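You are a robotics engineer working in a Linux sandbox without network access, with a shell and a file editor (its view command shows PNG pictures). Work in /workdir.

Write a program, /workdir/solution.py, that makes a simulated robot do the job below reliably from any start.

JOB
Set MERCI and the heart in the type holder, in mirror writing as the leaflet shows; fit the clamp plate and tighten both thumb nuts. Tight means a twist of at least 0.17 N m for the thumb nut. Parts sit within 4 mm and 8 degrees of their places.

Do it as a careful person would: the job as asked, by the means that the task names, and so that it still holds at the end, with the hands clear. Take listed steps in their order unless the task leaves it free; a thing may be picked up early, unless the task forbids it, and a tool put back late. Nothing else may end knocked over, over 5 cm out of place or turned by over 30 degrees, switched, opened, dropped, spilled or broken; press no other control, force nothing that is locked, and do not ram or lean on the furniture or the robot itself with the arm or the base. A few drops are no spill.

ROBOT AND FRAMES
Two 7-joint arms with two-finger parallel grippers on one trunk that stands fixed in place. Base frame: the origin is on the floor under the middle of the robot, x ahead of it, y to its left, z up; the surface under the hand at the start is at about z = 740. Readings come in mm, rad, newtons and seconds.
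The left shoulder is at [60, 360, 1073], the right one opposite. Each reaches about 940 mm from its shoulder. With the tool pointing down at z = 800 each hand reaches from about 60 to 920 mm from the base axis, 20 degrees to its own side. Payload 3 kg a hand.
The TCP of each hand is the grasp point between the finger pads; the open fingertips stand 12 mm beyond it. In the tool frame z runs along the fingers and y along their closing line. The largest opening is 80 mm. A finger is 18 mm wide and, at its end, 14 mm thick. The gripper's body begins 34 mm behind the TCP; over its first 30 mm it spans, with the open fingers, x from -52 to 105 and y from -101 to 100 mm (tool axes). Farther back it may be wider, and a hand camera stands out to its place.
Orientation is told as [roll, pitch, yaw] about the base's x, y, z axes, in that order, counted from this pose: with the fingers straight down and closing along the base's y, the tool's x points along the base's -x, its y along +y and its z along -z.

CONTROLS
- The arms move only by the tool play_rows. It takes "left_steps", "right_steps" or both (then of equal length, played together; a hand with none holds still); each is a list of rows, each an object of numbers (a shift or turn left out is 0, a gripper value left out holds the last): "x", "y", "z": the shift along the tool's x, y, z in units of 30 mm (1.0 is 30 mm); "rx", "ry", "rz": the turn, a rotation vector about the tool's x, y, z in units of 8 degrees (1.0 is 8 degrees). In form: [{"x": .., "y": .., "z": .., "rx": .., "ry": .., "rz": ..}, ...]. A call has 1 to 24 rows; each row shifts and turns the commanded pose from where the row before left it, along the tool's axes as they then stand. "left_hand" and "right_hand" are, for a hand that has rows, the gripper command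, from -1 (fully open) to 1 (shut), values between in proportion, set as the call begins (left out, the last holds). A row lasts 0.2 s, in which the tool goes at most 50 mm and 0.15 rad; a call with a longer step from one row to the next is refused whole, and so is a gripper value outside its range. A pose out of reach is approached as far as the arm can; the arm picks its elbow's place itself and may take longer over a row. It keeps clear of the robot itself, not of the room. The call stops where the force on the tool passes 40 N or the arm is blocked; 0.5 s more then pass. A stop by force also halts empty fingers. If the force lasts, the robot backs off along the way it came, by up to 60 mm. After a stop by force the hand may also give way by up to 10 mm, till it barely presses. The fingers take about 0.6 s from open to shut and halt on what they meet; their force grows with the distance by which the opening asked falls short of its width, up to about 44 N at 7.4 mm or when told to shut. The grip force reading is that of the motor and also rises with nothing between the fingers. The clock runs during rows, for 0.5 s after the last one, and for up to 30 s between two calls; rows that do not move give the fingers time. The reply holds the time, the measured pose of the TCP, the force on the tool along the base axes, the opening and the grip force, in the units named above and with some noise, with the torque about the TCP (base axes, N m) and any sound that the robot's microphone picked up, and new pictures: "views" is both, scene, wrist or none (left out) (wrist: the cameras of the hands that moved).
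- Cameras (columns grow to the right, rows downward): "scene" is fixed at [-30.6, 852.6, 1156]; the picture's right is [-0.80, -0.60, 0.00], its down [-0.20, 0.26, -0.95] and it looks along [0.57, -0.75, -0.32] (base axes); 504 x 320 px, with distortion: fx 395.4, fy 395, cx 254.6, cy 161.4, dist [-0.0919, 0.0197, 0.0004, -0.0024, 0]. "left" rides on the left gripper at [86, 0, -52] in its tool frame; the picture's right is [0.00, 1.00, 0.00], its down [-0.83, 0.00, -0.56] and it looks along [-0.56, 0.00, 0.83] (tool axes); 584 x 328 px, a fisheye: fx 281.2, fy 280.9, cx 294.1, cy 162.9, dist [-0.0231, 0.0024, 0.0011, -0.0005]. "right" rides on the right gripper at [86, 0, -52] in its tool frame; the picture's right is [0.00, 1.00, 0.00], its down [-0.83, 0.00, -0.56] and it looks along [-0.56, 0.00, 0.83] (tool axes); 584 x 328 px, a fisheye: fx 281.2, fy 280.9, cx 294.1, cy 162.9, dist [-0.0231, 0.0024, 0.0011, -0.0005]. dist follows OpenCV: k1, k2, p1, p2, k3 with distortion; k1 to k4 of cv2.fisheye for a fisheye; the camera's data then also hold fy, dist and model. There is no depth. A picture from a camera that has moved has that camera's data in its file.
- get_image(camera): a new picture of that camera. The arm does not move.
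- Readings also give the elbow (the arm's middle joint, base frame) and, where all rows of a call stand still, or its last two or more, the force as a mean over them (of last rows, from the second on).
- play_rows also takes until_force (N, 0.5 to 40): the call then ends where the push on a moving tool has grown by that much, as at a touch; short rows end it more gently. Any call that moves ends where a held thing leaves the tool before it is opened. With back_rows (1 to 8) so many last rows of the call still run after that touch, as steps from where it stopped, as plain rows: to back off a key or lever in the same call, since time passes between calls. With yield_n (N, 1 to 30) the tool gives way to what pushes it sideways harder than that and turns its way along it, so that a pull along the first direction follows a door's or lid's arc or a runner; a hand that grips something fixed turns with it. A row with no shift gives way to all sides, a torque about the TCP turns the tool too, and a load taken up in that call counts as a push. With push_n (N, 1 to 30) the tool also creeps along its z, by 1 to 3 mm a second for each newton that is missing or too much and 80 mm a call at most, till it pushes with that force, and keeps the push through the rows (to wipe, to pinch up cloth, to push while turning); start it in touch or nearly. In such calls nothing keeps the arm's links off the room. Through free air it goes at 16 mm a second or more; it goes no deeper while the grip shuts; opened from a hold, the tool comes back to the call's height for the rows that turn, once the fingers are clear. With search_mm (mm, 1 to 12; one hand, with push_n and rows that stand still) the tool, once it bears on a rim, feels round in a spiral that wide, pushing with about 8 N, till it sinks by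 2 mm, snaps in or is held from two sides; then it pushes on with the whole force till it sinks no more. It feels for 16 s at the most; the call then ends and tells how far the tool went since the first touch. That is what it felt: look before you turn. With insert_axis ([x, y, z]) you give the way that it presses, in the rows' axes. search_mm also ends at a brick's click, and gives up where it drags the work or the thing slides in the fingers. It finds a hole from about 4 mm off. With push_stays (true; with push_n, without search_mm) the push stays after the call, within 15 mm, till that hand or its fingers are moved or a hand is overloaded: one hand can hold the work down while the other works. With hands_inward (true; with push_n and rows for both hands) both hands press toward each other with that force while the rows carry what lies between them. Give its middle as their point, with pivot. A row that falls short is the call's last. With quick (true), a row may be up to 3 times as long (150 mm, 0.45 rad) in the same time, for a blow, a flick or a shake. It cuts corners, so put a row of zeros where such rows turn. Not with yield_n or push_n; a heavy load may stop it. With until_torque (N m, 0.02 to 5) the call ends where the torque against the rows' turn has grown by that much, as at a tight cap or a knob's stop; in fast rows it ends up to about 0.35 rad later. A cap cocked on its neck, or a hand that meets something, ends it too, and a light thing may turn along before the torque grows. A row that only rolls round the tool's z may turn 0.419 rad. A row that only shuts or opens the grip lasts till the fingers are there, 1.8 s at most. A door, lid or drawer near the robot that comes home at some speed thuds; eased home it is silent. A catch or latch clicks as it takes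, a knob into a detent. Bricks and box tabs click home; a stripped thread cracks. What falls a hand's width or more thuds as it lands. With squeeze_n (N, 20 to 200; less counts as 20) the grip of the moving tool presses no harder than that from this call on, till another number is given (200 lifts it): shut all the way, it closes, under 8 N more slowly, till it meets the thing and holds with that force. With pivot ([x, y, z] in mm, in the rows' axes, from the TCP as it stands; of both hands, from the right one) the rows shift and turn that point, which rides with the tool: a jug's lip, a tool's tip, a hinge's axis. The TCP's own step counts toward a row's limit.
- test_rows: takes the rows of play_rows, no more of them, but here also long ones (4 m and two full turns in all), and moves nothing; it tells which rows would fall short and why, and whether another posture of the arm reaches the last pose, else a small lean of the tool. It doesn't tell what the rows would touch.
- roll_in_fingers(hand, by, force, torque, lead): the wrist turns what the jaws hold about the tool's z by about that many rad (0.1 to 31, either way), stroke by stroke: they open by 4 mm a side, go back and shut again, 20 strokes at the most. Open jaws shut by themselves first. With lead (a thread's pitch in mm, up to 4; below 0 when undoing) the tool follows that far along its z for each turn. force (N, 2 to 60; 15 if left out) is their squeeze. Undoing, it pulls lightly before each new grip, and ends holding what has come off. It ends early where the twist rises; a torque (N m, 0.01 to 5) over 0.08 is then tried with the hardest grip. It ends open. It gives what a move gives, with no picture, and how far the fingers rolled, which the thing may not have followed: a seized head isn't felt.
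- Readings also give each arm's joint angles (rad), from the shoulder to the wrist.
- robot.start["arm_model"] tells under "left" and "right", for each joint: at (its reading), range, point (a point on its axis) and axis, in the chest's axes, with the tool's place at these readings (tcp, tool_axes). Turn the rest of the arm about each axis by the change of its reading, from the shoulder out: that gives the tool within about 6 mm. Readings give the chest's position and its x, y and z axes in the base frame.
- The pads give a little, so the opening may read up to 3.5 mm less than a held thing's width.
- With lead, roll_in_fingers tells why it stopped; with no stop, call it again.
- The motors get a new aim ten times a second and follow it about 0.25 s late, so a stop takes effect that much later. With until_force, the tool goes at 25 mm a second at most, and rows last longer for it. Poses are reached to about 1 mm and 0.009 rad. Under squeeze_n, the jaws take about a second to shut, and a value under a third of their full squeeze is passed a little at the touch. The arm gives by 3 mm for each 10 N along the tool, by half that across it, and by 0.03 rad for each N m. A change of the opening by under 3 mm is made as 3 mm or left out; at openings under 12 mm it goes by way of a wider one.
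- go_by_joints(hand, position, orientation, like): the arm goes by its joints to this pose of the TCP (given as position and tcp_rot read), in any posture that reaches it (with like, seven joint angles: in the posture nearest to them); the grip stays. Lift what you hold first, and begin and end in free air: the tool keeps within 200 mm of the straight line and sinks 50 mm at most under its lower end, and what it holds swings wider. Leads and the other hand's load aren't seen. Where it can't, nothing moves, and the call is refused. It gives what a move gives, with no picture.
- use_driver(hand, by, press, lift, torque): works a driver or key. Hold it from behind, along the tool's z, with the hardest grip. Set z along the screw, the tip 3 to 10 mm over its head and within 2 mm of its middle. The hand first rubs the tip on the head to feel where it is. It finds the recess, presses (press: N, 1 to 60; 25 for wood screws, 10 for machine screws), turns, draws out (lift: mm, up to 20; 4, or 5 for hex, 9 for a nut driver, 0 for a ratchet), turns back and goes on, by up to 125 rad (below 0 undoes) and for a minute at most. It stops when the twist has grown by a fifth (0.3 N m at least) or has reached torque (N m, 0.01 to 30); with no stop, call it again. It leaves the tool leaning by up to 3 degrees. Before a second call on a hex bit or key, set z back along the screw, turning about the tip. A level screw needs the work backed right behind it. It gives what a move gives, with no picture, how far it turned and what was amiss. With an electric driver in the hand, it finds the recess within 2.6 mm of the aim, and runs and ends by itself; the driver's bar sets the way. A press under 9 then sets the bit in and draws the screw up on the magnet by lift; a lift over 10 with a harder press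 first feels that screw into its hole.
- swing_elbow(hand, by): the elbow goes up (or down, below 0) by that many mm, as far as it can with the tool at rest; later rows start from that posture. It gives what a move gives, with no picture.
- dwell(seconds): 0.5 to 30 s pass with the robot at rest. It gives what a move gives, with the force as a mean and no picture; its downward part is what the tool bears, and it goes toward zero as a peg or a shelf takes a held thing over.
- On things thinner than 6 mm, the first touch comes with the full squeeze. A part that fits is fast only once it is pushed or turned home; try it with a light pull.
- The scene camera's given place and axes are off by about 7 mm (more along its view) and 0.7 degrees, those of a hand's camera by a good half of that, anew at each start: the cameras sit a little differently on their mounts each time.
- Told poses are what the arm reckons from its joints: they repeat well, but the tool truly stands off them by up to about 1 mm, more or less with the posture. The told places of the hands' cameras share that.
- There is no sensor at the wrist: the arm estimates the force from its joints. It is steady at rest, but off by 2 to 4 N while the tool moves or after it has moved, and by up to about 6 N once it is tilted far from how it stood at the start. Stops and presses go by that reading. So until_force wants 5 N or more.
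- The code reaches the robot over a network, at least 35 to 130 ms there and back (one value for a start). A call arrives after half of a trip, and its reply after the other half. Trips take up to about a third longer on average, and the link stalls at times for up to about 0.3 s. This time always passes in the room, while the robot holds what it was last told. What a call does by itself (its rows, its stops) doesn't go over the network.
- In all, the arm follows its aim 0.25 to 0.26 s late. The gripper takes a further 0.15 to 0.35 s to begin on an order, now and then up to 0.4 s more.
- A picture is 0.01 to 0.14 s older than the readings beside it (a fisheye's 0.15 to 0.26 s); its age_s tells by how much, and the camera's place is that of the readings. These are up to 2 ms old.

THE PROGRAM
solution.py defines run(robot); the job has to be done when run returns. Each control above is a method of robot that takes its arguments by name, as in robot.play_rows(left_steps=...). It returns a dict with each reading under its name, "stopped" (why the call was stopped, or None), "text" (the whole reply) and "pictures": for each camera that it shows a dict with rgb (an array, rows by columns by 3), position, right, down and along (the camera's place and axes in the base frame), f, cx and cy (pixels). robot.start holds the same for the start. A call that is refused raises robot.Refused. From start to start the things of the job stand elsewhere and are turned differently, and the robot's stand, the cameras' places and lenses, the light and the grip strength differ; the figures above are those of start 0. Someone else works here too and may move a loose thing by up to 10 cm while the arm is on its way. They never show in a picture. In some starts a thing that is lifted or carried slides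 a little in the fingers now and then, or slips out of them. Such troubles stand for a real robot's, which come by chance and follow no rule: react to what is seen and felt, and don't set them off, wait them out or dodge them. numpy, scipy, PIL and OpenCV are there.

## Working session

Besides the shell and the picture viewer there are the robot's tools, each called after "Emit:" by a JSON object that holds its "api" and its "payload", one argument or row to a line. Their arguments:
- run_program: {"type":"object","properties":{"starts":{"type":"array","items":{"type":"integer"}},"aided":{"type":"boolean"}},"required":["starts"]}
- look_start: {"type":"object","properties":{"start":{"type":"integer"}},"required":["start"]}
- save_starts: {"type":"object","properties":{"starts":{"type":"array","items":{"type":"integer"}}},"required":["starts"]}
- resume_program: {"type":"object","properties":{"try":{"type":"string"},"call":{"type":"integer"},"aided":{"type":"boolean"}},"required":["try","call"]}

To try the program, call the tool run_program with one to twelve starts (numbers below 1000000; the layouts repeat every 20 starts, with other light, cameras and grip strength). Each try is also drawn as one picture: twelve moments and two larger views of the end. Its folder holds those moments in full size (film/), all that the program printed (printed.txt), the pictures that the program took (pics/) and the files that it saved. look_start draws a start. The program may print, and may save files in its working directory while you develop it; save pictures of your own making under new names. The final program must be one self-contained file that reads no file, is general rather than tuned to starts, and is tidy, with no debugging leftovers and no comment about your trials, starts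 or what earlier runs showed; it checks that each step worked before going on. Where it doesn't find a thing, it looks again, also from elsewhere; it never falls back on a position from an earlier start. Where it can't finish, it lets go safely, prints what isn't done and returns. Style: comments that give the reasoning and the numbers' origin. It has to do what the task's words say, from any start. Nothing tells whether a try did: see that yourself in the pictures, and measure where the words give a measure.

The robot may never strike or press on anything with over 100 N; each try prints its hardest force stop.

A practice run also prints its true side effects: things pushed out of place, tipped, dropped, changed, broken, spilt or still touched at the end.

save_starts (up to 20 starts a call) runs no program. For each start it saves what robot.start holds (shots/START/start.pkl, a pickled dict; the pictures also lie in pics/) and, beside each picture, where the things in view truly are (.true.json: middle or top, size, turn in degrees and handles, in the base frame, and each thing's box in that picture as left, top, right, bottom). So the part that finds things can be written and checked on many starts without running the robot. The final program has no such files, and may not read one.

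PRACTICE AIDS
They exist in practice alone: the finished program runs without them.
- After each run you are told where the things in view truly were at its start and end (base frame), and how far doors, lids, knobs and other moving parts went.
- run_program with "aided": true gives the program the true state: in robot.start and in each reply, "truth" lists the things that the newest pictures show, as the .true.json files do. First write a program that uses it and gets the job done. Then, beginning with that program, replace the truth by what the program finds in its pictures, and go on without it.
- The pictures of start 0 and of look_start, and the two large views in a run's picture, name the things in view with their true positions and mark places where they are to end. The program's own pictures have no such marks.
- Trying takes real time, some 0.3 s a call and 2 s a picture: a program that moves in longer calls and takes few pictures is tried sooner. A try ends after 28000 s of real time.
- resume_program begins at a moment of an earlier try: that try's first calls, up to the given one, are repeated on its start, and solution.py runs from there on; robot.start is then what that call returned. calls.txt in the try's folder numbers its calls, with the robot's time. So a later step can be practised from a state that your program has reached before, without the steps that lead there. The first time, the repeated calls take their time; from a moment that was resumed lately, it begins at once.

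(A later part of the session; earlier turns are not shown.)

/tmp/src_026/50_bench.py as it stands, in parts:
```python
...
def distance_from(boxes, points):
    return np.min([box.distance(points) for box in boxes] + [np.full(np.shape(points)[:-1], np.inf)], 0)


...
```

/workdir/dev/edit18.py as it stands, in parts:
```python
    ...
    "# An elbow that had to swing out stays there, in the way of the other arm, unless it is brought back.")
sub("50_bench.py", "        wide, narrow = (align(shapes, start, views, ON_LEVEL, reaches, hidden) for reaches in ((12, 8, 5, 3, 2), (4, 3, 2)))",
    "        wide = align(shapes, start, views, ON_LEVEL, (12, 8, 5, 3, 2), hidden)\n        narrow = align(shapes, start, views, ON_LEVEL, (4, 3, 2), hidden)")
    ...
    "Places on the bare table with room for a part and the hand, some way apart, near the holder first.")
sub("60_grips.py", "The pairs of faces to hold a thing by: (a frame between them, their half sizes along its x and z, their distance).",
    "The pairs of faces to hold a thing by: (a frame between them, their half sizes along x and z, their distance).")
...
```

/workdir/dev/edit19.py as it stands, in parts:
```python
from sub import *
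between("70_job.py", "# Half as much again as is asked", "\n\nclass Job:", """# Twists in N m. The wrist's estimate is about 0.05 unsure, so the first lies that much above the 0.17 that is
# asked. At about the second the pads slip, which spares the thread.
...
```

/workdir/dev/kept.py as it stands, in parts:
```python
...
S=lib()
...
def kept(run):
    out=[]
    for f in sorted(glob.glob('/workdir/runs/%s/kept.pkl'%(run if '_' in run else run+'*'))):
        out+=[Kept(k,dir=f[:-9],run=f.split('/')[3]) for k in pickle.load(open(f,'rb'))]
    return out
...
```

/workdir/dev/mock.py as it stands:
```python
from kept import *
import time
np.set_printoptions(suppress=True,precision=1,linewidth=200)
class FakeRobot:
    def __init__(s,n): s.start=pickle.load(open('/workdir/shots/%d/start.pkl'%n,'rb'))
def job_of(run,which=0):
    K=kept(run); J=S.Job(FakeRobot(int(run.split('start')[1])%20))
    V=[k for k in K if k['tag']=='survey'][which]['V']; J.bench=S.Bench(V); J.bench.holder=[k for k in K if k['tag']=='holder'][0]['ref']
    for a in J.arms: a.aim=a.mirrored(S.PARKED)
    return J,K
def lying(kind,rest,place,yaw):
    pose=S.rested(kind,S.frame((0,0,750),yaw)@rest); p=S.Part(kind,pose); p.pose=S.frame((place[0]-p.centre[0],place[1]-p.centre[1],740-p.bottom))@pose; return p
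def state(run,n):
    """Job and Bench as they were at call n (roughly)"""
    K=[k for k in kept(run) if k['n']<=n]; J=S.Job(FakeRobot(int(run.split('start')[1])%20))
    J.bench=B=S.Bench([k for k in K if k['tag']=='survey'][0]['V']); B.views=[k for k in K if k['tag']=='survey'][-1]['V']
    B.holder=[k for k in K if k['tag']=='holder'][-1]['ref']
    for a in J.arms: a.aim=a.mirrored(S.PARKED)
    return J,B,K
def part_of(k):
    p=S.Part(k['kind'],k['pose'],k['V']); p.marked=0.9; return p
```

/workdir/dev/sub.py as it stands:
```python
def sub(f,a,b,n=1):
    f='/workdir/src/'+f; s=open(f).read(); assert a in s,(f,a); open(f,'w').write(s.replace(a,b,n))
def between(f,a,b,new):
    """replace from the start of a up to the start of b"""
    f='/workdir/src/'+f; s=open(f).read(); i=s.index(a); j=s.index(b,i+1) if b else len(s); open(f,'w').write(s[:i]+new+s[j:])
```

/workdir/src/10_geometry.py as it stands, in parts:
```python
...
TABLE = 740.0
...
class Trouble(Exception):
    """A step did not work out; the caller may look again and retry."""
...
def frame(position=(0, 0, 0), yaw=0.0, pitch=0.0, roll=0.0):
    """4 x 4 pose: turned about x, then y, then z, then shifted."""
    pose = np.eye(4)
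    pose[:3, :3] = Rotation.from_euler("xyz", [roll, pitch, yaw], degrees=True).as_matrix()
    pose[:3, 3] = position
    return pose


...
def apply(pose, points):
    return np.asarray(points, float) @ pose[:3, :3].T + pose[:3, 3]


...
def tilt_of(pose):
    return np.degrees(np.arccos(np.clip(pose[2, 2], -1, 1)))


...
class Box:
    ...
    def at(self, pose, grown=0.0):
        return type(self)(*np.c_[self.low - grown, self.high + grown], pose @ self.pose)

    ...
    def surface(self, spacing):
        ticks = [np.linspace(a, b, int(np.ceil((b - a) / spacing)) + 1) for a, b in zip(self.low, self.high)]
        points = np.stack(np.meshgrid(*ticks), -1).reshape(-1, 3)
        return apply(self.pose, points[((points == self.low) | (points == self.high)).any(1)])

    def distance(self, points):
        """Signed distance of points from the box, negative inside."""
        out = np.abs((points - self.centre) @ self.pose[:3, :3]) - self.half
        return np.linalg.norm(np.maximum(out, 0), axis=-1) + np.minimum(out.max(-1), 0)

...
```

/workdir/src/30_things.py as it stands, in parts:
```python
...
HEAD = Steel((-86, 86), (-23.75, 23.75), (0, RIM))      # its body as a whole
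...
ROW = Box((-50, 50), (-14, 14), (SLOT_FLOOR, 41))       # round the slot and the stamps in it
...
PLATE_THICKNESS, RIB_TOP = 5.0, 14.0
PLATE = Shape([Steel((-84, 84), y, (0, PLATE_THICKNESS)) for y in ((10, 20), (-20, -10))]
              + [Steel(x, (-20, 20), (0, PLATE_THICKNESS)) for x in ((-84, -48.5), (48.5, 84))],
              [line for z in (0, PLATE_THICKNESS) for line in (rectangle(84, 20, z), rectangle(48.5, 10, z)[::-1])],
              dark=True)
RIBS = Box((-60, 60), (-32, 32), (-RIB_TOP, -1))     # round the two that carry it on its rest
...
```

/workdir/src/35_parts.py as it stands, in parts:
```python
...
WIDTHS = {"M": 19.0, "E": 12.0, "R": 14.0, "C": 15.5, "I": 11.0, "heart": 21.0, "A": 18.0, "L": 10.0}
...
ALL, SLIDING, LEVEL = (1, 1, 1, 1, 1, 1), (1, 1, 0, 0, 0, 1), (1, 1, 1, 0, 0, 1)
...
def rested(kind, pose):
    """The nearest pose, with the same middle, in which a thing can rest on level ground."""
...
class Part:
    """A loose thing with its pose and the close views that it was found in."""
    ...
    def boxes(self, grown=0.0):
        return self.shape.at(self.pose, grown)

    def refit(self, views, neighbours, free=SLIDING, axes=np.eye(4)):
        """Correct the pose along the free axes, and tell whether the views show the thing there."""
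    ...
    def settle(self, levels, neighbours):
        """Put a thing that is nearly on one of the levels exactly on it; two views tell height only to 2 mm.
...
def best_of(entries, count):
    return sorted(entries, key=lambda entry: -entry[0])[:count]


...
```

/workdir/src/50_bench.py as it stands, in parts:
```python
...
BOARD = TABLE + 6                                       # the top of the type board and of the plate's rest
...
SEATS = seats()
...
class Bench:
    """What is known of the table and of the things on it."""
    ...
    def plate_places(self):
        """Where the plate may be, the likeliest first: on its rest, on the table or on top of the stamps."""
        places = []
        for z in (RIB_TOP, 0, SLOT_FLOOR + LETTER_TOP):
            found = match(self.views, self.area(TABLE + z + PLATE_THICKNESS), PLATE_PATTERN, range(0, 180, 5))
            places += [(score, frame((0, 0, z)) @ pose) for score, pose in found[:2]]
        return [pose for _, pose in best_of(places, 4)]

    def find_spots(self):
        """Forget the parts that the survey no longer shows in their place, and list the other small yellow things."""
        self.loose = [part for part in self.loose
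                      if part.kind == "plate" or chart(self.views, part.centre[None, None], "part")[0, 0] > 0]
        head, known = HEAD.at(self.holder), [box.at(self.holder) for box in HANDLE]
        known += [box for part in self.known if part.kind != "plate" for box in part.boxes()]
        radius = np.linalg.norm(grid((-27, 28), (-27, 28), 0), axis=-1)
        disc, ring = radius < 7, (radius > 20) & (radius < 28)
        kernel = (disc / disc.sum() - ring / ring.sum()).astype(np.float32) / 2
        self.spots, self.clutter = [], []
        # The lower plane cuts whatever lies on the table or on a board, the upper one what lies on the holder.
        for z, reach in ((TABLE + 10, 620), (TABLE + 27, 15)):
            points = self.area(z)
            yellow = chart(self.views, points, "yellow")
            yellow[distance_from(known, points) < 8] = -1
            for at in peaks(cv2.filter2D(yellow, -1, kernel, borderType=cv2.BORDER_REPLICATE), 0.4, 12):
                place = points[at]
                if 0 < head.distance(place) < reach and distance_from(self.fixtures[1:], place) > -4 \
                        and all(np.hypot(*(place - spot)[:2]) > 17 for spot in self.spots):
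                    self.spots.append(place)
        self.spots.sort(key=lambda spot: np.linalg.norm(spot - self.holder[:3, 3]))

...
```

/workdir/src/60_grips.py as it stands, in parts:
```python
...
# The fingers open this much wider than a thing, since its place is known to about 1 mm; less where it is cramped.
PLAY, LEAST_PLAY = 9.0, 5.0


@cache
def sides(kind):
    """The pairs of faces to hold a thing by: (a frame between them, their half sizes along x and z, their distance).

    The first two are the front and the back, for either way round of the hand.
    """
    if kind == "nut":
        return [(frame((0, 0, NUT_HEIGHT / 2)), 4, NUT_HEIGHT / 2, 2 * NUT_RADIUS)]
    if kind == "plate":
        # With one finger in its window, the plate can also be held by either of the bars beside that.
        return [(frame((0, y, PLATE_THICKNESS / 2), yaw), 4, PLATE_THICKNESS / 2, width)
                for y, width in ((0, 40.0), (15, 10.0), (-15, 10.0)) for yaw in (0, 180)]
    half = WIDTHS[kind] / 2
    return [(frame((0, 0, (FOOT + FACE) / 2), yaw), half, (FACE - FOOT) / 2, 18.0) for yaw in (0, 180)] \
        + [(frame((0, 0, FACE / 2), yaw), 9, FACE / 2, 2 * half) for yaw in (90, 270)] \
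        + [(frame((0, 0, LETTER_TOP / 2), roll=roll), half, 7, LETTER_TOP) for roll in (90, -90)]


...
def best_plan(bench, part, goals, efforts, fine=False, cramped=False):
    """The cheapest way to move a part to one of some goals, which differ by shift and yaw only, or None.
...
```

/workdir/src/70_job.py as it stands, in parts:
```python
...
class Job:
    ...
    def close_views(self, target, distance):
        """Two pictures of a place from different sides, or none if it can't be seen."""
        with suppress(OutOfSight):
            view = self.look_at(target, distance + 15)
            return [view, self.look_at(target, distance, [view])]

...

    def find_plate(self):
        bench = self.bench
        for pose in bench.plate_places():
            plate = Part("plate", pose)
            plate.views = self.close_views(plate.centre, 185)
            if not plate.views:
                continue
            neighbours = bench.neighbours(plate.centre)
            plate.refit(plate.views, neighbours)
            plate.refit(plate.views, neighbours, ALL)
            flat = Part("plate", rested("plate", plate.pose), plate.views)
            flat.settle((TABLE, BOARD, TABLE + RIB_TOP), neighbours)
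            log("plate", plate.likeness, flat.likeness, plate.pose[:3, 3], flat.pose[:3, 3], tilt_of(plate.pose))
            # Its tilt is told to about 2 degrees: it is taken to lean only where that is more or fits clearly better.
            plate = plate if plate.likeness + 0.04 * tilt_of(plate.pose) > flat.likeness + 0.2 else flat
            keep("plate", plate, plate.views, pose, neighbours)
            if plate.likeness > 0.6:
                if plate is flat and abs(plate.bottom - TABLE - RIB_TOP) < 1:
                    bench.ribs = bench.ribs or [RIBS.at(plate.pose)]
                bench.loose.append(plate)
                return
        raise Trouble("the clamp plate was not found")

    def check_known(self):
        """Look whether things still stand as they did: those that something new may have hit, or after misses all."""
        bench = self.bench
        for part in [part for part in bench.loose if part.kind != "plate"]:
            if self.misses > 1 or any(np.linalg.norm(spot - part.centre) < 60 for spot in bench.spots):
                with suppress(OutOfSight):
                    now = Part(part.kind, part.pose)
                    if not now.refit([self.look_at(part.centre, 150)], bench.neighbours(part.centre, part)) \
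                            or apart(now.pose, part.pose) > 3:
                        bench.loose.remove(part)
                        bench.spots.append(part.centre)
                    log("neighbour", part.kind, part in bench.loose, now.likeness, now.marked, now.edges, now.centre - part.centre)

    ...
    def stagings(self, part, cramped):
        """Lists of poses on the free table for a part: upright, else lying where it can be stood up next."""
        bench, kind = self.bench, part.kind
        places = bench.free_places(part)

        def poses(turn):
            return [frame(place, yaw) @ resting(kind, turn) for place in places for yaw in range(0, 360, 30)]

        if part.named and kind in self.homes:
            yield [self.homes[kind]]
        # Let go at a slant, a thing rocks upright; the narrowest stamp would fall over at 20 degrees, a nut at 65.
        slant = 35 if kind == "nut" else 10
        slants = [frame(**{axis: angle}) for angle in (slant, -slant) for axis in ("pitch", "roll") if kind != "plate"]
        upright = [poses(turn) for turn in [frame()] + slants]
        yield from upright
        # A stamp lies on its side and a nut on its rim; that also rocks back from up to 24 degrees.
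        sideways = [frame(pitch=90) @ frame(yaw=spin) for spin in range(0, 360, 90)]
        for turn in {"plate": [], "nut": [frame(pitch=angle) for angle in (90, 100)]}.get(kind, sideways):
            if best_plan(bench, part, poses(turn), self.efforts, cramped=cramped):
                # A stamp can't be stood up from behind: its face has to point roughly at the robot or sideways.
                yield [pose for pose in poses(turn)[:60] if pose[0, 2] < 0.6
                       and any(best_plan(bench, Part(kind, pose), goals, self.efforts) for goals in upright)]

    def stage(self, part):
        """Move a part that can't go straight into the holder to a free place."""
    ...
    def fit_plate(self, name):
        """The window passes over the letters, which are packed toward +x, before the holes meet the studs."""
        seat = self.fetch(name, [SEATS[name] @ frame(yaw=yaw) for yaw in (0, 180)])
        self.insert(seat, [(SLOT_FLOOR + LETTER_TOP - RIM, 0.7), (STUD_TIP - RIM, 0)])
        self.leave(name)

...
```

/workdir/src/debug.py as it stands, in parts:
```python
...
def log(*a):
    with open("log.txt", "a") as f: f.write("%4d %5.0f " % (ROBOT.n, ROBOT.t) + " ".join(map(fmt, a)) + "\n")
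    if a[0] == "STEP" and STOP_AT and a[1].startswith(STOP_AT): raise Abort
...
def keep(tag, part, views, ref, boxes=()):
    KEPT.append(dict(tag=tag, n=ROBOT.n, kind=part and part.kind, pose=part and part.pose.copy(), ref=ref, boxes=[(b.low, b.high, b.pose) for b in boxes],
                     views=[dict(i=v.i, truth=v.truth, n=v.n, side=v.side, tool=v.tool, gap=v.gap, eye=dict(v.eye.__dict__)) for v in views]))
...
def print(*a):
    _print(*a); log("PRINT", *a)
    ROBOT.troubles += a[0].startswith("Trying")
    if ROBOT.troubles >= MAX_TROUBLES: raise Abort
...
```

```bash
cd /workdir/dev && python3 - <<'EOF'
from sub import *
sub('60_grips.py','''PLAY, LEAST_PLAY = 9.0, 5.0
''','''PLAY, LEAST_PLAY = 9.0, 5.0
# How far the plate may be rolled about its length in a grip on its upper bar.
BAR_ROLLS = (0, 20, 40, 60)
''')
between('60_grips.py','''    if kind == "plate":
        # With one finger''','''    half = WIDTHS[kind] / 2''','''    if kind == "plate":
        # With one finger in its window, the plate can also be held by a bar beside that, even by the bar's edges.
        sections = [(0, 0, 40.0)] + [(15, roll, 10.0) for roll in BAR_ROLLS]
        return [(frame((0, y, PLATE_THICKNESS / 2), roll=-roll) @ frame(yaw=yaw), 4, height / 2, width)
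                for y, roll, breadth in sections for yaw in (0, 180)
                for _, width, height in [np.abs(frame(roll=roll)[:3, :3]) @ (0, breadth, PLATE_THICKNESS)]]
''')
sub('70_job.py','''        slants = [frame(**{axis: angle}) for angle in (slant, -slant) for axis in ("pitch", "roll") if kind != "plate"]
''','''        slants = [frame(**{axis: angle}) for angle in (slant, -slant) for axis in ("pitch", "roll")]
        if kind == "plate":
            slants = [frame(roll=angle) for angle in BAR_ROLLS[1:]]
''')
between('70_job.py','''    def find_plate(self):''','''    def check_known''','''    def find_plate(self):
        bench = self.bench
        for pose in bench.plate_places():
            views = self.close_views(apply(pose, PLATE.middle), 185)
            plate = bench.fit_plate(views, pose) if views else None
            log("plate", plate and plate.likeness, pose[:3, 3], plate and plate.centre, plate and tilt_of(plate.pose))
            keep("plate", plate or Part("plate", pose), views, pose, bench.neighbours(pose[:3, 3]))
            if plate and plate.likeness > 0.6:
                bench.loose.append(plate)
                if tilt_of(plate.pose) < 0.1 and abs(plate.bottom - TABLE - RIB_TOP) < 1:
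                    bench.ribs = bench.ribs or [RIBS.at(plate.pose)]
                if distance_from(plate.boxes(), ROW.at(bench.holder).surface(5)).min() < 5:
                    self.stage(plate)       # it has fallen onto the row, and hides what is there
                return
        raise Trouble("the clamp plate was not found")

''')
sub('50_bench.py','''    def find_spots(self):''','''    def fit_plate(self, views, pose):
        """The plate as it lies in close views of a place, or None. A dropped one may lean or hang on something."""
        neighbours, fits = self.neighbours(pose[:3, 3]), []
        for roll in (0, -40, 40):
            plate = Part("plate", pose @ frame(roll=roll), views)
            plate.refit(views, neighbours)
            plate.refit(views, neighbours, ALL)
            sunk = -HEAD.at(self.holder).distance(apply(plate.pose, PLATE.points)).min()
            if max(sunk, TABLE - plate.bottom) < 4:
                fits.append((plate.likeness - 0.002 * abs(roll), plate))
        for _, plate in best_of(fits, 1):
            flat = Part("plate", rested("plate", plate.pose), views)
            flat.settle((TABLE, BOARD, TABLE + RIB_TOP), neighbours)
            # Its tilt is told to about 2 degrees: it is taken to lean only where that is more or fits clearly better.
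            return plate if plate.likeness + 0.04 * tilt_of(plate.pose) > flat.likeness + 0.2 else flat

    def find_spots(self):''')
EOF
cd .. && ./build.sh >/dev/null; cd dev; cat > t77.py <<'EOF'
from mock import *
import glob
for run in sys.argv[1:]:
  K=kept(run)
  B=S.Bench.__new__(S.Bench); B.loose=[]; B.fitted={}
  n=0
  for k in K:
    if k['tag']=='holder': B.holder=k['ref']
    if k['tag']!='plate': continue
    n+=1
    if n>int(6 if '77' in run else 3): break
    V=k['V']; T=[t for t in V[0].truth or [] if 'clamp plate' in t['name']]
    p=B.fit_plate(V,k['ref'])
    print(run,k['n'],k['ref'][:3,3],T and (T[0]['centre'],T[0].get('tilt')),'->',p and ('%.2f'%p.likeness,p.centre,'%.1f'%S.tilt_of(p.pose)))
EOF
python3 t77.py 042_start7{3,4,5,6,7,8,9} 038_start72 027_start20 024_start9 | cut -c1-200
```

```text
042_start73 38 [ 505. -293.  754.] ([505.0, -292.0, 756.0], 0) -> ('0.85', array([ 505.1, -292.1,  756.5]), '0.0')
042_start73 441 [ 463. -206.  740.] ([462.0, -204.0, 748.0], 0) -> ('0.94', array([ 461.6, -204.2,  748.5]), '0.0')
042_start73 494 [364.  -5. 740.] ([366.0, -6.0, 742.0], 0) -> ('0.91', array([366.2,  -6.1, 742.5]), '0.0')
042_start74 38 [ 559. -332.  754.] ([561.0, -331.0, 756.0], 0) -> ('0.93', array([ 561.7, -330.8,  756.5]), '0.0')
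042_start74 361 [ 559. -311.  740.] ([556.0, -308.0, 756.0], 0) -> ('0.91', array([ 555.7, -307.8,  756.5]), '0.0')
042_start75 38 [ 466. -275.  754.] ([468.0, -276.0, 756.0], 0) -> ('0.91', array([ 467.4, -275.6,  756.5]), '0.0')
042_start75 316 [427. -17. 754.] ([379.0, -20.0, 742.0], 0) -> None
042_start75 320 [376. -20. 740.] ([379.0, -20.0, 742.0], 0) -> ('0.93', array([378.7, -19.9, 742.5]), '0.0')
042_start76 38 [ 541. -245.  754.] ([542.0, -245.0, 756.0], 0) -> ('0.90', array([ 540.6, -245.5,  756.5]), '0.0')
042_start76 331 [ 505. -116.  740.] ([504.0, -116.0, 746.0], 12) -> ('0.78', array([ 504. , -116.1,  745.9]), '11.3')
042_start76 369 [ 505. -116.  740.] ([504.0, -116.0, 746.0], 12) -> ('0.79', array([ 504. , -116.1,  745.5]), '11.8')
042_start77 38 [ 421. -170.  754.] ([425.0, -172.0, 756.0], 0) -> ('0.86', array([ 423.6, -171.6,  756.5]), '0.0')
042_start77 256 [394.  67. 754.] ([392.0, 67.0, 776.0], 46) -> ('0.43', array([395.9,  64.4, 766.5]), '5.6')
042_start77 260 [397.  67. 740.] ([392.0, 67.0, 776.0], 46) -> None
042_start77 264 [391.  67. 781.] ([392.0, 67.0, 776.0], 46) -> ('0.70', array([390.8,  66.5, 774.9]), '47.3')
042_start77 269 [ 370. -491.  754.] ([392.0, 67.0, 776.0], 46) -> ('0.34', array([ 365.6, -490. ,  753.6]), '39.7')
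042_start77 307 [394.  67. 754.] ([392.0, 67.0, 776.0], 46) -> ('0.40', array([395.3,  67.3, 760.6]), '0.0')
042_start78 38 [ 451. -200.  754.] ([451.0, -201.0, 756.0], 0) -> ('0.97', array([ 451.4, -201.4,  756.5]), '0.0')
042_start78 249 [445.  -2. 740.] ([444.0, -1.0, 742.0], 0) -> ('0.96', array([444.3,  -1.4, 742.5]), '0.0')
042_start78 286 [445.  -2. 740.] ([444.0, -1.0, 742.0], 0) -> ('0.96', array([444.1,  -1.3, 742.5]), '0.0')
042_start79 38 [ 571. -212.  754.] ([575.0, -212.0, 756.0], 0) -> ('0.96', array([ 574.4, -211.3,  755. ]), '1.6')
042_start79 255 [577.  61. 740.] ([579.0, 61.0, 742.0], 0) -> ('0.71', array([577.5,  61.1, 742.5]), '0.0')
042_start79 294 [577.  61. 740.] ([579.0, 61.0, 742.0], 0) -> ('0.73', array([577.1,  61.3, 742.5]), '0.0')
038_start72 38 [ 436. -134.  740.] ([434.0, -133.0, 756.0], 0) -> ('0.87', array([ 433.7, -133.1,  756.5]), '0.0')
038_start72 322 [430. -17. 754.] ([429.0, -17.0, 759.0], 9) -> ('0.88', array([429.7, -17.9, 758.9]), '9.8')
038_start72 360 [430. -17. 754.] ([429.0, -17.0, 759.0], 9) -> ('0.87', array([429.7, -17.5, 759. ]), '9.7')
027_start20 38 [ 400. -194.  754.] ([399.0, -195.0, 756.0], 0) -> ('0.91', array([ 399. , -195. ,  756.5]), '0.0')
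027_start20 665 [ 412. -149.  740.] ([411.0, -146.0, 756.0], 5) -> ('0.89', array([ 410.5, -145.7,  756. ]), '4.8')
027_start20 717 [ 412. -146.  740.] ([411.0, -146.0, 756.0], 5) -> ('0.90', array([ 410.9, -145.5,  756. ]), '4.8')
024_start9 38 [ 529. -137.  740.] ([525.0, -137.0, 756.0], 0) -> ('0.95', array([ 524.6, -137.6,  756.5]), '0.0')
024_start9 284 [ 529. -137.  740.] ([524.0, -137.0, 756.0], 0) -> ('0.93', array([ 523.6, -137.7,  756.5]), '0.0')
024_start9 351 [514. -29. 740.] ([513.0, -29.0, 748.0], 4) -> ('0.91', array([512.4, -28.6, 747.1]), '3.3')
```

```bash
cd /workdir/dev && cat > t76.py <<'EOF'
from mock import *
for run,n in (('042_start73',494),('042_start75',320),('042_start76',331),('042_start77',264),('042_start79',255)):
    J,B,K=state(run,n)
    k=[k for k in K if k['tag']=='plate'][-1]
    k0=[k for k in K if k['tag']=='plate'][0]
    B.ribs=[S.RIBS.at(k0['pose'])]
    B.fitted={n:S.Part(n,B.holder@S.SEATS[n]) for n in S.WORD}
    P=B.fit_plate(k['V'],k['ref']); B.loose=[P]
    print(run,P.centre,'on row',S.distance_from(P.boxes(), S.ROW.at(B.holder).surface(5)).min())
    t=time.time()
    for cr in (False,True):
      for i,goals in enumerate(J.stagings(P,cr)):
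        p=S.best_plan(B,P,goals,J.efforts,cramped=cr)
        if p: print('  ',cr,i,(p.arm.side,p.pick,p.place,p.grip[:3,3],round(p.width,1)), '%.1fs'%(time.time()-t))
EOF
python3 t76.py | cut -c1-220
```

```text
042_start73 [366.2  -6.1 742.5] on row 16.799361936327422
   True 0 ('left', array([351.2,  -7.3, 753. , -85.4,   0. ,  -0. ]), array([625., 343., 753., -90.,   0.,   0.]), array([ 0., 15., 13.]), np.float64(10.0)) 3.0s
042_start75 [378.7 -19.9 742.5] on row 17.483242113406277
   True 0 ('left', array([363.7, -20.2, 753. , -89. ,   0. ,  -0. ]), array([571., 310., 753., -90.,   0.,   0.]), array([ 0., 15., 13.]), np.float64(10.0)) 2.5s
042_start76 [ 504.  -116.1  745.9] on row 14.780057312890273
   True 0 ('right', array([ 531.5, -132.6,  760.4,  -10.3,   10.3,  -11.4]), array([ 711.5, -338. ,  754.5,    0. ,   10. ,   -0. ]), array([-29.5,  15. ,  14.5]), np.float64(10.0)) 2.9s
   True 1 ('right', array([ 472.1, -127.5,  757. ,   -6.8,   10.4,    8.9]), array([ 652. , -337.1,  762.3,    0. ,   10. ,   -0. ]), array([30. , 17.7, 10. ]), np.float64(11.1)) 4.6s
042_start77 [390.8  66.5 774.9] on row -2.0510754005952245
   True 2 ('right', array([400. ,  67.6, 792.8,  96.6,  -0.1,  -7.3]), array([ 627.5, -287. ,  771.4,   90. ,    0. ,    0. ]), array([ 0. , 19.5,  7.9]), np.float64(10.9)) 2.6s
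   True 3 ('right', array([402.3,  67.8, 792.2,  96.6,  -0.1,  12.7]), array([ 623.5, -287. ,  778.1,   90. ,    0. ,    0. ]), array([ 0. , 20.6,  5.8]), np.float64(9.3)) 3.7s
042_start79 [577.6  61.1 742.5] on row 12.537343764715372
   True 0 ('left', array([592.5,  60.9, 753. , -91. ,   0. ,  -0. ]), array([697., 391., 753., -90.,   0.,   0.]), array([ 0., 15., 13.]), np.float64(10.0)) 2.5s
```

Emit:
{"api": "run_program", "payload": {
  "starts": [73,75,76,77,78,79,72],
  "aided": true
}}

```text
start 73: the program ran to its end; ended at 1258 s after 767 calls; force stops 0; side effects: none; picture: runs/043_start73/film.png
truly, at the start (base frame, mm): type holder middle [466.0, 2.0, 757.0], turned -86.0 degrees; heart stamp middle [544.0, 400.0, 754.0], turned -147.0 degrees; letter i stamp middle [326.0, -54.0, 754.0], turned -32.0 degrees; letter c stamp middle [686.0, 230.0, 754.0], turned -26.0 degrees; letter r stamp middle [567.0, 251.0, 754.0], turned 119.0 degrees; letter e stamp middle [538.0, 141.0, 754.0], turned 8.0 degrees; letter m stamp middle [530.0, 201.0, 754.0], turned -162.0 degrees; clamp plate middle [505.0, -292.0, 756.0], turned -100.0 degrees; thumb nut middle [362.0, -233.0, 746.0], turned -78.0 degrees; thumb nut middle [546.0, -152.0, 746.0], turned -164.0 degrees; leaflet middle [707.0, -45.0, 873.0], turned -88.0 degrees; letter l stamp middle [486.0, 209.0, 760.0], turned -90.0 degrees; letter a stamp middle [424.0, 261.0, 760.0], turned -90.0 degrees; type board middle [455.0, 235.0, 743.0], turned -90.0 degrees; clamp rest middle [476.0, -286.0, 747.0], turned -100.0 degrees; twine reel middle [870.0, -420.0, 770.0], turned 20.0 degrees
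truly, at the end (base frame, mm): type holder middle [467.0, 0.0, 757.0], turned -86.0 degrees; heart stamp middle [413.0, 32.0, 766.0], turned -85.0 degrees; letter i stamp middle [415.0, 16.0, 766.0], turned -86.0 degrees; letter c stamp middle [416.0, 3.0, 766.0], turned -86.0 degrees; letter r stamp middle [417.0, -12.0, 766.0], turned -86.0 degrees; letter e stamp middle [418.0, -25.0, 766.0], turned -86.0 degrees; letter m stamp middle [419.0, -41.0, 766.0], turned -86.0 degrees; clamp plate middle [416.0, -4.0, 762.0], turned -85.0 degrees; thumb nut middle [362.0, -233.0, 746.0], turned -78.0 degrees; thumb nut middle [546.0, -152.0, 746.0], turned -164.0 degrees; letter l stamp middle [477.0, 203.0, 760.0], turned -60.0 degrees; type board middle [466.0, 234.0, 743.0], turned -91.0 degrees; letter a stamp middle [432.0, 261.0, 760.0], turned -92.0 degrees; leaflet middle [707.0, -45.0, 873.0], turned -88.0 degrees; clamp rest middle [476.0, -286.0, 747.0], turned -100.0 degrees; new bead middle [428.0, -691.0, 757.0], turned -90.0 degrees
Trying to set the stamp C: the left arm was stopped in row 6 (left hand): the held thing left the tool; the commanded pose is now the measured one.
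Trying to set the stamp C: the left arm was stopped in row 8 (left hand): the held thing left the tool; the commanded pose is now the measured one.
Trying to set the stamp C: not all stamps and nuts were found.
Trying to set the stamp C: the fingers did not get the E.
Trying to set the stamp C: the fingers did not get the E.
Trying to set the stamp C: the fingers did not get the E.
Trying to fit the clamp plate: the right arm was injected drop.
Trying to fit the clamp plate: the left arm was injected drop.
Trying to fit the clamp plate: the plate had to be moved.
Trying to fit the clamp plate: the right arm was stopped in row 16 (right hand): the held thing left the tool; the commanded pose is now the measured one.
ABORTED

start 75: the program ran to its end; ended at 681 s after 386 calls; force stops 0; side effects: none; picture: runs/043_start75/film.png
truly, at the start (base frame, mm): type holder middle [480.0, -15.0, 757.0], turned -90.0 degrees; heart stamp middle [333.0, 36.0, 754.0], turned 22.0 degrees; letter i stamp middle [265.0, 292.0, 754.0], turned -47.0 degrees; letter c stamp middle [373.0, 98.0, 754.0], turned -77.0 degrees; letter r stamp middle [303.0, 249.0, 754.0], turned -121.0 degrees; letter e stamp middle [502.0, 241.0, 754.0], turned -31.0 degrees; letter m stamp middle [562.0, 178.0, 754.0], turned 40.0 degrees; clamp plate middle [468.0, -276.0, 756.0], turned -82.0 degrees; thumb nut middle [489.0, -146.0, 746.0], turned 96.0 degrees; thumb nut middle [294.0, -206.0, 746.0], turned -53.0 degrees; letter l stamp middle [436.0, 209.0, 760.0], turned -90.0 degrees; leaflet middle [688.0, -77.0, 873.0], turned -87.0 degrees; letter a stamp middle [374.0, 261.0, 760.0], turned -90.0 degrees; type board middle [405.0, 235.0, 743.0], turned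 -90.0 degrees; clamp rest middle [438.0, -280.0, 747.0], turned -82.0 degrees; small flower middle [318.0, 543.0, 758.0], turned -56.0 degrees
truly, at the end (base frame, mm): type holder middle [480.0, -18.0, 757.0], turned -90.0 degrees; heart stamp middle [429.0, 16.0, 766.0], turned -90.0 degrees; letter i stamp middle [429.0, 0.0, 766.0], turned -90.0 degrees; letter c stamp middle [429.0, -13.0, 766.0], turned -90.0 degrees; letter r stamp middle [429.0, -28.0, 766.0], turned -90.0 degrees; letter e stamp middle [430.0, -41.0, 766.0], turned -90.0 degrees; letter m stamp middle [430.0, -57.0, 766.0], turned -90.0 degrees; clamp plate middle [430.0, -18.0, 762.0], turned -89.0 degrees; thumb nut middle [489.0, -146.0, 746.0], turned 96.0 degrees; thumb nut middle [294.0, -206.0, 746.0], turned -53.0 degrees; letter l stamp middle [436.0, 209.0, 760.0], turned -90.0 degrees; leaflet middle [688.0, -77.0, 873.0], turned -87.0 degrees; type board middle [405.0, 235.0, 743.0], turned -90.0 degrees; clamp rest middle [438.0, -280.0, 747.0], turned -82.0 degrees; letter a stamp middle [374.0, 261.0, 760.0], turned -90.0 degrees; small flower middle [317.0, 675.0, 758.0], turned -90.0 degrees
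Trying to fit the clamp plate: the right arm was injected drop.
Trying to fit the clamp plate: the left arm was injected drop.
Trying to fit the clamp plate: the plate had to be moved.
ABORTED

start 76: the program ran to its end; ended at 706 s after 435 calls; force stops 0; side effects: none; picture: runs/043_start76/film.png
truly, at the start (base frame, mm): type holder middle [516.0, -15.0, 757.0], turned -13.0 degrees; heart stamp middle [497.0, 140.0, 754.0], turned 64.0 degrees; letter i stamp middle [518.0, 383.0, 754.0], turned -160.0 degrees; letter c stamp middle [455.0, 346.0, 754.0], turned -38.0 degrees; letter r stamp middle [511.0, 289.0, 747.0], turned -157.0 degrees; letter e stamp middle [445.0, 111.0, 754.0], turned -66.0 degrees; letter m stamp middle [397.0, 156.0, 754.0], turned 12.0 degrees; clamp plate middle [542.0, -245.0, 756.0], turned -112.0 degrees; thumb nut middle [647.0, -106.0, 746.0], turned 93.0 degrees; thumb nut middle [703.0, -145.0, 746.0], turned -36.0 degrees; letter a stamp middle [567.0, 245.0, 760.0], turned -83.0 degrees; letter l stamp middle [635.0, 202.0, 760.0], turned -83.0 degrees; clamp rest middle [514.0, -234.0, 747.0], turned -112.0 degrees; type board middle [601.0, 224.0, 743.0], turned -83.0 degrees; small flower middle [467.0, 543.0, 758.0], turned -56.0 degrees; small flower middle [534.0, 577.0, 758.0], turned -22.0 degrees
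truly, at the end (base frame, mm): type holder middle [516.0, -14.0, 757.0], turned -13.0 degrees; heart stamp middle [470.0, -56.0, 766.0], turned -13.0 degrees; letter i stamp middle [486.0, -59.0, 766.0], turned 167.0 degrees; letter c stamp middle [499.0, -62.0, 766.0], turned -13.0 degrees; letter r stamp middle [514.0, -66.0, 766.0], turned -13.0 degrees; letter e stamp middle [527.0, -69.0, 766.0], turned -13.0 degrees; letter m stamp middle [542.0, -72.0, 766.0], turned -13.0 degrees; clamp plate middle [506.0, -64.0, 762.0], turned 167.0 degrees; thumb nut middle [647.0, -106.0, 746.0], turned 93.0 degrees; thumb nut middle [703.0, -145.0, 746.0], turned -36.0 degrees; clamp rest middle [514.0, -234.0, 747.0], turned -112.0 degrees; letter l stamp middle [635.0, 202.0, 760.0], turned -83.0 degrees; type board middle [601.0, 224.0, 743.0], turned -83.0 degrees; letter a stamp middle [567.0, 245.0, 760.0], turned -83.0 degrees; leaflet middle [845.0, 72.0, 873.0], turned -88.0 degrees; small flower middle [467.0, 675.0, 758.0], turned -90.0 degrees
Trying to fit the clamp plate: the right arm was injected drop.
Trying to fit the clamp plate: the right arm was injected drop.
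Trying to fit the clamp plate: the plate had to be moved.
Trying to fit the clamp plate: the plate is not where it was.
ABORTED

start 77: the program ran to its end; ended at 593 s after 340 calls; force stops 0; side effects: none; picture: runs/043_start77/film.png
truly, at the start (base frame, mm): type holder middle [448.0, 75.0, 757.0], turned -83.0 degrees; heart stamp middle [261.0, 300.0, 754.0], turned -67.0 degrees; letter i stamp middle [540.0, 346.0, 754.0], turned -168.0 degrees; letter c stamp middle [252.0, 131.0, 754.0], turned -41.0 degrees; letter r stamp middle [437.0, 199.0, 754.0], turned -9.0 degrees; letter e stamp middle [542.0, 415.0, 754.0], turned 76.0 degrees; letter m stamp middle [302.0, 36.0, 754.0], turned -86.0 degrees; clamp plate middle [425.0, -172.0, 756.0], turned -55.0 degrees; thumb nut middle [244.0, 58.0, 746.0], turned 10.0 degrees; thumb nut middle [319.0, -166.0, 751.0], turned -92.0 degrees; letter a stamp middle [374.0, 361.0, 760.0], turned -90.0 degrees; letter l stamp middle [436.0, 309.0, 760.0], turned -90.0 degrees; type board middle [405.0, 335.0, 743.0], turned -90.0 degrees; leaflet middle [715.0, 95.0, 873.0], turned -106.0 degrees; clamp rest middle [400.0, -189.0, 747.0], turned -55.0 degrees; small flower middle [318.0, 643.0, 758.0], turned -56.0 degrees
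truly, at the end (base frame, mm): type holder middle [449.0, 73.0, 757.0], turned -83.0 degrees; heart stamp middle [395.0, 102.0, 766.0], turned -83.0 degrees; letter i stamp middle [396.0, 86.0, 766.0], turned -83.0 degrees; letter c stamp middle [398.0, 73.0, 766.0], turned -83.0 degrees; letter r stamp middle [400.0, 58.0, 766.0], turned -83.0 degrees; letter e stamp middle [402.0, 45.0, 766.0], turned -83.0 degrees; letter m stamp middle [403.0, 29.0, 766.0], turned -83.0 degrees; clamp plate middle [399.0, 68.0, 762.0], turned -83.0 degrees; thumb nut middle [244.0, 58.0, 746.0], turned 10.0 degrees; thumb nut middle [319.0, -166.0, 751.0], turned -92.0 degrees; letter l stamp middle [436.0, 309.0, 760.0], turned -90.0 degrees; clamp rest middle [400.0, -189.0, 747.0], turned -55.0 degrees; type board middle [405.0, 335.0, 743.0], turned -90.0 degrees; letter a stamp middle [374.0, 361.0, 760.0], turned -90.0 degrees; leaflet middle [715.0, 95.0, 873.0], turned -106.0 degrees; small flower middle [318.0, 643.0, 758.0], turned -56.0 degrees
Trying to set the stamp R: the left arm was stopped in row 12 (left hand): the held thing left the tool; the commanded pose is now the measured one.
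Trying to fit the clamp plate: the right arm was injected drop.
ABORTED

start 78: the program ran to its end; ended at 602 s after 364 calls; force stops 0; side effects: none; picture: runs/043_start78/film.png
truly, at the start (base frame, mm): type holder middle [544.0, 6.0, 757.0], turned -86.0 degrees; heart stamp middle [487.0, 449.0, 758.0], turned -169.0 degrees; letter i stamp middle [402.0, 42.0, 754.0], turned -16.0 degrees; letter c stamp middle [371.0, 347.0, 754.0], turned -138.0 degrees; letter r stamp middle [535.0, 185.0, 754.0], turned -151.0 degrees; letter e stamp middle [389.0, 179.0, 754.0], turned 125.0 degrees; letter m stamp middle [591.0, 147.0, 754.0], turned 94.0 degrees; clamp plate middle [451.0, -201.0, 756.0], turned -70.0 degrees; thumb nut middle [572.0, -159.0, 746.0], turned 5.0 degrees; thumb nut middle [406.0, -16.0, 746.0], turned 70.0 degrees; clamp rest middle [423.0, -211.0, 747.0], turned -70.0 degrees; spacer bead middle [532.0, -479.0, 750.0], turned -90.0 degrees; letter l stamp middle [556.0, 303.0, 760.0], turned -90.0 degrees; small bead middle [478.0, -479.0, 754.0], turned -90.0 degrees; letter a stamp middle [494.0, 355.0, 760.0], turned -90.0 degrees; type board middle [525.0, 329.0, 743.0], turned -90.0 degrees
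truly, at the end (base frame, mm): type holder middle [544.0, 6.0, 757.0], turned -86.0 degrees; heart stamp middle [492.0, 39.0, 766.0], turned -87.0 degrees; letter i stamp middle [493.0, 21.0, 766.0], turned -86.0 degrees; letter c stamp middle [494.0, 8.0, 766.0], turned -86.0 degrees; letter r stamp middle [495.0, -7.0, 766.0], turned -86.0 degrees; letter e stamp middle [495.0, -20.0, 766.0], turned -86.0 degrees; letter m stamp middle [496.0, -35.0, 766.0], turned -86.0 degrees; clamp plate middle [494.0, 2.0, 762.0], turned -87.0 degrees; thumb nut middle [572.0, -159.0, 746.0], turned 5.0 degrees; thumb nut middle [406.0, -16.0, 746.0], turned 70.0 degrees; clamp rest middle [423.0, -211.0, 747.0], turned -70.0 degrees; leaflet middle [800.0, 40.0, 873.0], turned -92.0 degrees; letter l stamp middle [556.0, 303.0, 760.0], turned -90.0 degrees; type board middle [525.0, 329.0, 743.0], turned -90.0 degrees; letter a stamp middle [494.0, 355.0, 760.0], turned -90.0 degrees; small flower middle [418.0, 659.0, 758.0], turned -73.0 degrees
Trying to set the stamp E: the fingers met something on their way to the E.
Trying to fit the clamp plate: the left arm was injected drop.
Trying to fit the clamp plate: the right arm was injected drop.
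ABORTED

start 79: the program ran to its end; ended at 611 s after 361 calls; force stops 0; side effects: none; picture: runs/043_start79/film.png
truly, at the start (base frame, mm): type holder middle [482.0, 58.0, 757.0], turned 89.0 degrees; heart stamp middle [400.0, 311.0, 754.0], turned 46.0 degrees; letter i stamp middle [378.0, 177.0, 754.0], turned -158.0 degrees; letter c stamp middle [383.0, 231.0, 754.0], turned 2.0 degrees; letter r stamp middle [360.0, 67.0, 754.0], turned -106.0 degrees; letter e stamp middle [712.0, 242.0, 754.0], turned -43.0 degrees; letter m stamp middle [504.0, 355.0, 760.0], turned 160.0 degrees; clamp plate middle [575.0, -212.0, 756.0], turned -90.0 degrees; thumb nut middle [632.0, 21.0, 746.0], turned -150.0 degrees; thumb nut middle [354.0, -97.0, 746.0], turned -36.0 degrees; letter a stamp middle [463.0, 310.0, 760.0], turned -91.0 degrees; letter l stamp middle [524.0, 257.0, 760.0], turned -91.0 degrees; type board middle [494.0, 283.0, 743.0], turned -91.0 degrees; small flower middle [417.0, 593.0, 758.0], turned -56.0 degrees; small flower middle [484.0, 627.0, 758.0], turned -22.0 degrees; clamp rest middle [545.0, -212.0, 747.0], turned -90.0 degrees
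truly, at the end (base frame, mm): type holder middle [483.0, 60.0, 757.0], turned 90.0 degrees; heart stamp middle [533.0, 24.0, 766.0], turned 89.0 degrees; letter i stamp middle [533.0, 40.0, 766.0], turned -91.0 degrees; letter c stamp middle [533.0, 53.0, 766.0], turned 89.0 degrees; letter r stamp middle [533.0, 68.0, 766.0], turned 89.0 degrees; letter e stamp middle [534.0, 81.0, 766.0], turned 89.0 degrees; letter m stamp middle [534.0, 97.0, 766.0], turned 89.0 degrees; clamp plate middle [534.0, 58.0, 762.0], turned -90.0 degrees; thumb nut middle [632.0, 21.0, 746.0], turned -150.0 degrees; thumb nut middle [354.0, -97.0, 746.0], turned -36.0 degrees; letter l stamp middle [524.0, 257.0, 760.0], turned -91.0 degrees; type board middle [494.0, 283.0, 743.0], turned -91.0 degrees; letter a stamp middle [463.0, 310.0, 760.0], turned -91.0 degrees; leaflet middle [806.0, -15.0, 873.0], turned -96.0 degrees; clamp rest middle [545.0, -212.0, 747.0], turned -90.0 degrees; small flower middle [417.0, 659.0, 758.0], turned -73.0 degrees
Trying to fit the clamp plate: the right arm was injected drop.
Trying to fit the clamp plate: the plate is not where it was.
Trying to fit the clamp plate: the right arm was injected drop.
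ABORTED

start 72: the program ran to its end; ended at 850 s after 477 calls; force stops 0; side effects: none; picture: runs/043_start72/film.png
truly, at the start (base frame, mm): type holder middle [332.0, 72.0, 757.0], turned 93.0 degrees; heart stamp middle [390.0, 432.0, 754.0], turned -30.0 degrees; letter i stamp middle [298.0, 269.0, 754.0], turned -37.0 degrees; letter c stamp middle [555.0, 238.0, 754.0], turned -112.0 degrees; letter r stamp middle [453.0, 41.0, 754.0], turned -8.0 degrees; letter e stamp middle [384.0, 479.0, 754.0], turned -156.0 degrees; letter m stamp middle [247.0, -71.0, 754.0], turned 126.0 degrees; clamp plate middle [434.0, -133.0, 756.0], turned -85.0 degrees; thumb nut middle [271.0, -213.0, 746.0], turned -8.0 degrees; thumb nut middle [521.0, -242.0, 746.0], turned 161.0 degrees; leaflet middle [685.0, -66.0, 873.0], turned -96.0 degrees; clamp rest middle [404.0, -136.0, 747.0], turned -85.0 degrees; letter l stamp middle [436.0, 259.0, 760.0], turned -90.0 degrees; letter a stamp middle [374.0, 311.0, 760.0], turned -90.0 degrees; type board middle [405.0, 285.0, 743.0], turned -90.0 degrees; spacer bead middle [432.0, -479.0, 750.0], turned -90.0 degrees
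truly, at the end (base frame, mm): type holder middle [329.0, 69.0, 757.0], turned 93.0 degrees; heart stamp middle [381.0, 36.0, 766.0], turned 93.0 degrees; letter i stamp middle [381.0, 53.0, 766.0], turned -87.0 degrees; letter c stamp middle [379.0, 66.0, 766.0], turned 93.0 degrees; letter r stamp middle [379.0, 81.0, 766.0], turned 93.0 degrees; letter e stamp middle [378.0, 94.0, 766.0], turned 93.0 degrees; letter m stamp middle [377.0, 110.0, 766.0], turned 93.0 degrees; clamp plate middle [379.0, 72.0, 762.0], turned -87.0 degrees; thumb nut middle [271.0, -213.0, 746.0], turned -8.0 degrees; thumb nut middle [521.0, -242.0, 746.0], turned 161.0 degrees; letter l stamp middle [436.0, 259.0, 760.0], turned -90.0 degrees; clamp rest middle [404.0, -136.0, 747.0], turned -85.0 degrees; type board middle [405.0, 285.0, 743.0], turned -90.0 degrees; letter a stamp middle [374.0, 311.0, 760.0], turned -90.0 degrees; leaflet middle [685.0, -66.0, 873.0], turned -96.0 degrees; small flower middle [317.0, 659.0, 758.0], turned -73.0 degrees
Trying to set the stamp M: not all stamps and nuts were found.
Trying to set the stamp C: the left arm was stopped in row 4 (left hand): the held thing left the tool; the commanded pose is now the measured one.
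Trying to set the stamp C: the right arm was stopped in row 4 (right hand): the held thing left the tool; the commanded pose is now the measured one.
Trying to fit the clamp plate: the left arm was injected drop.
ABORTED
```

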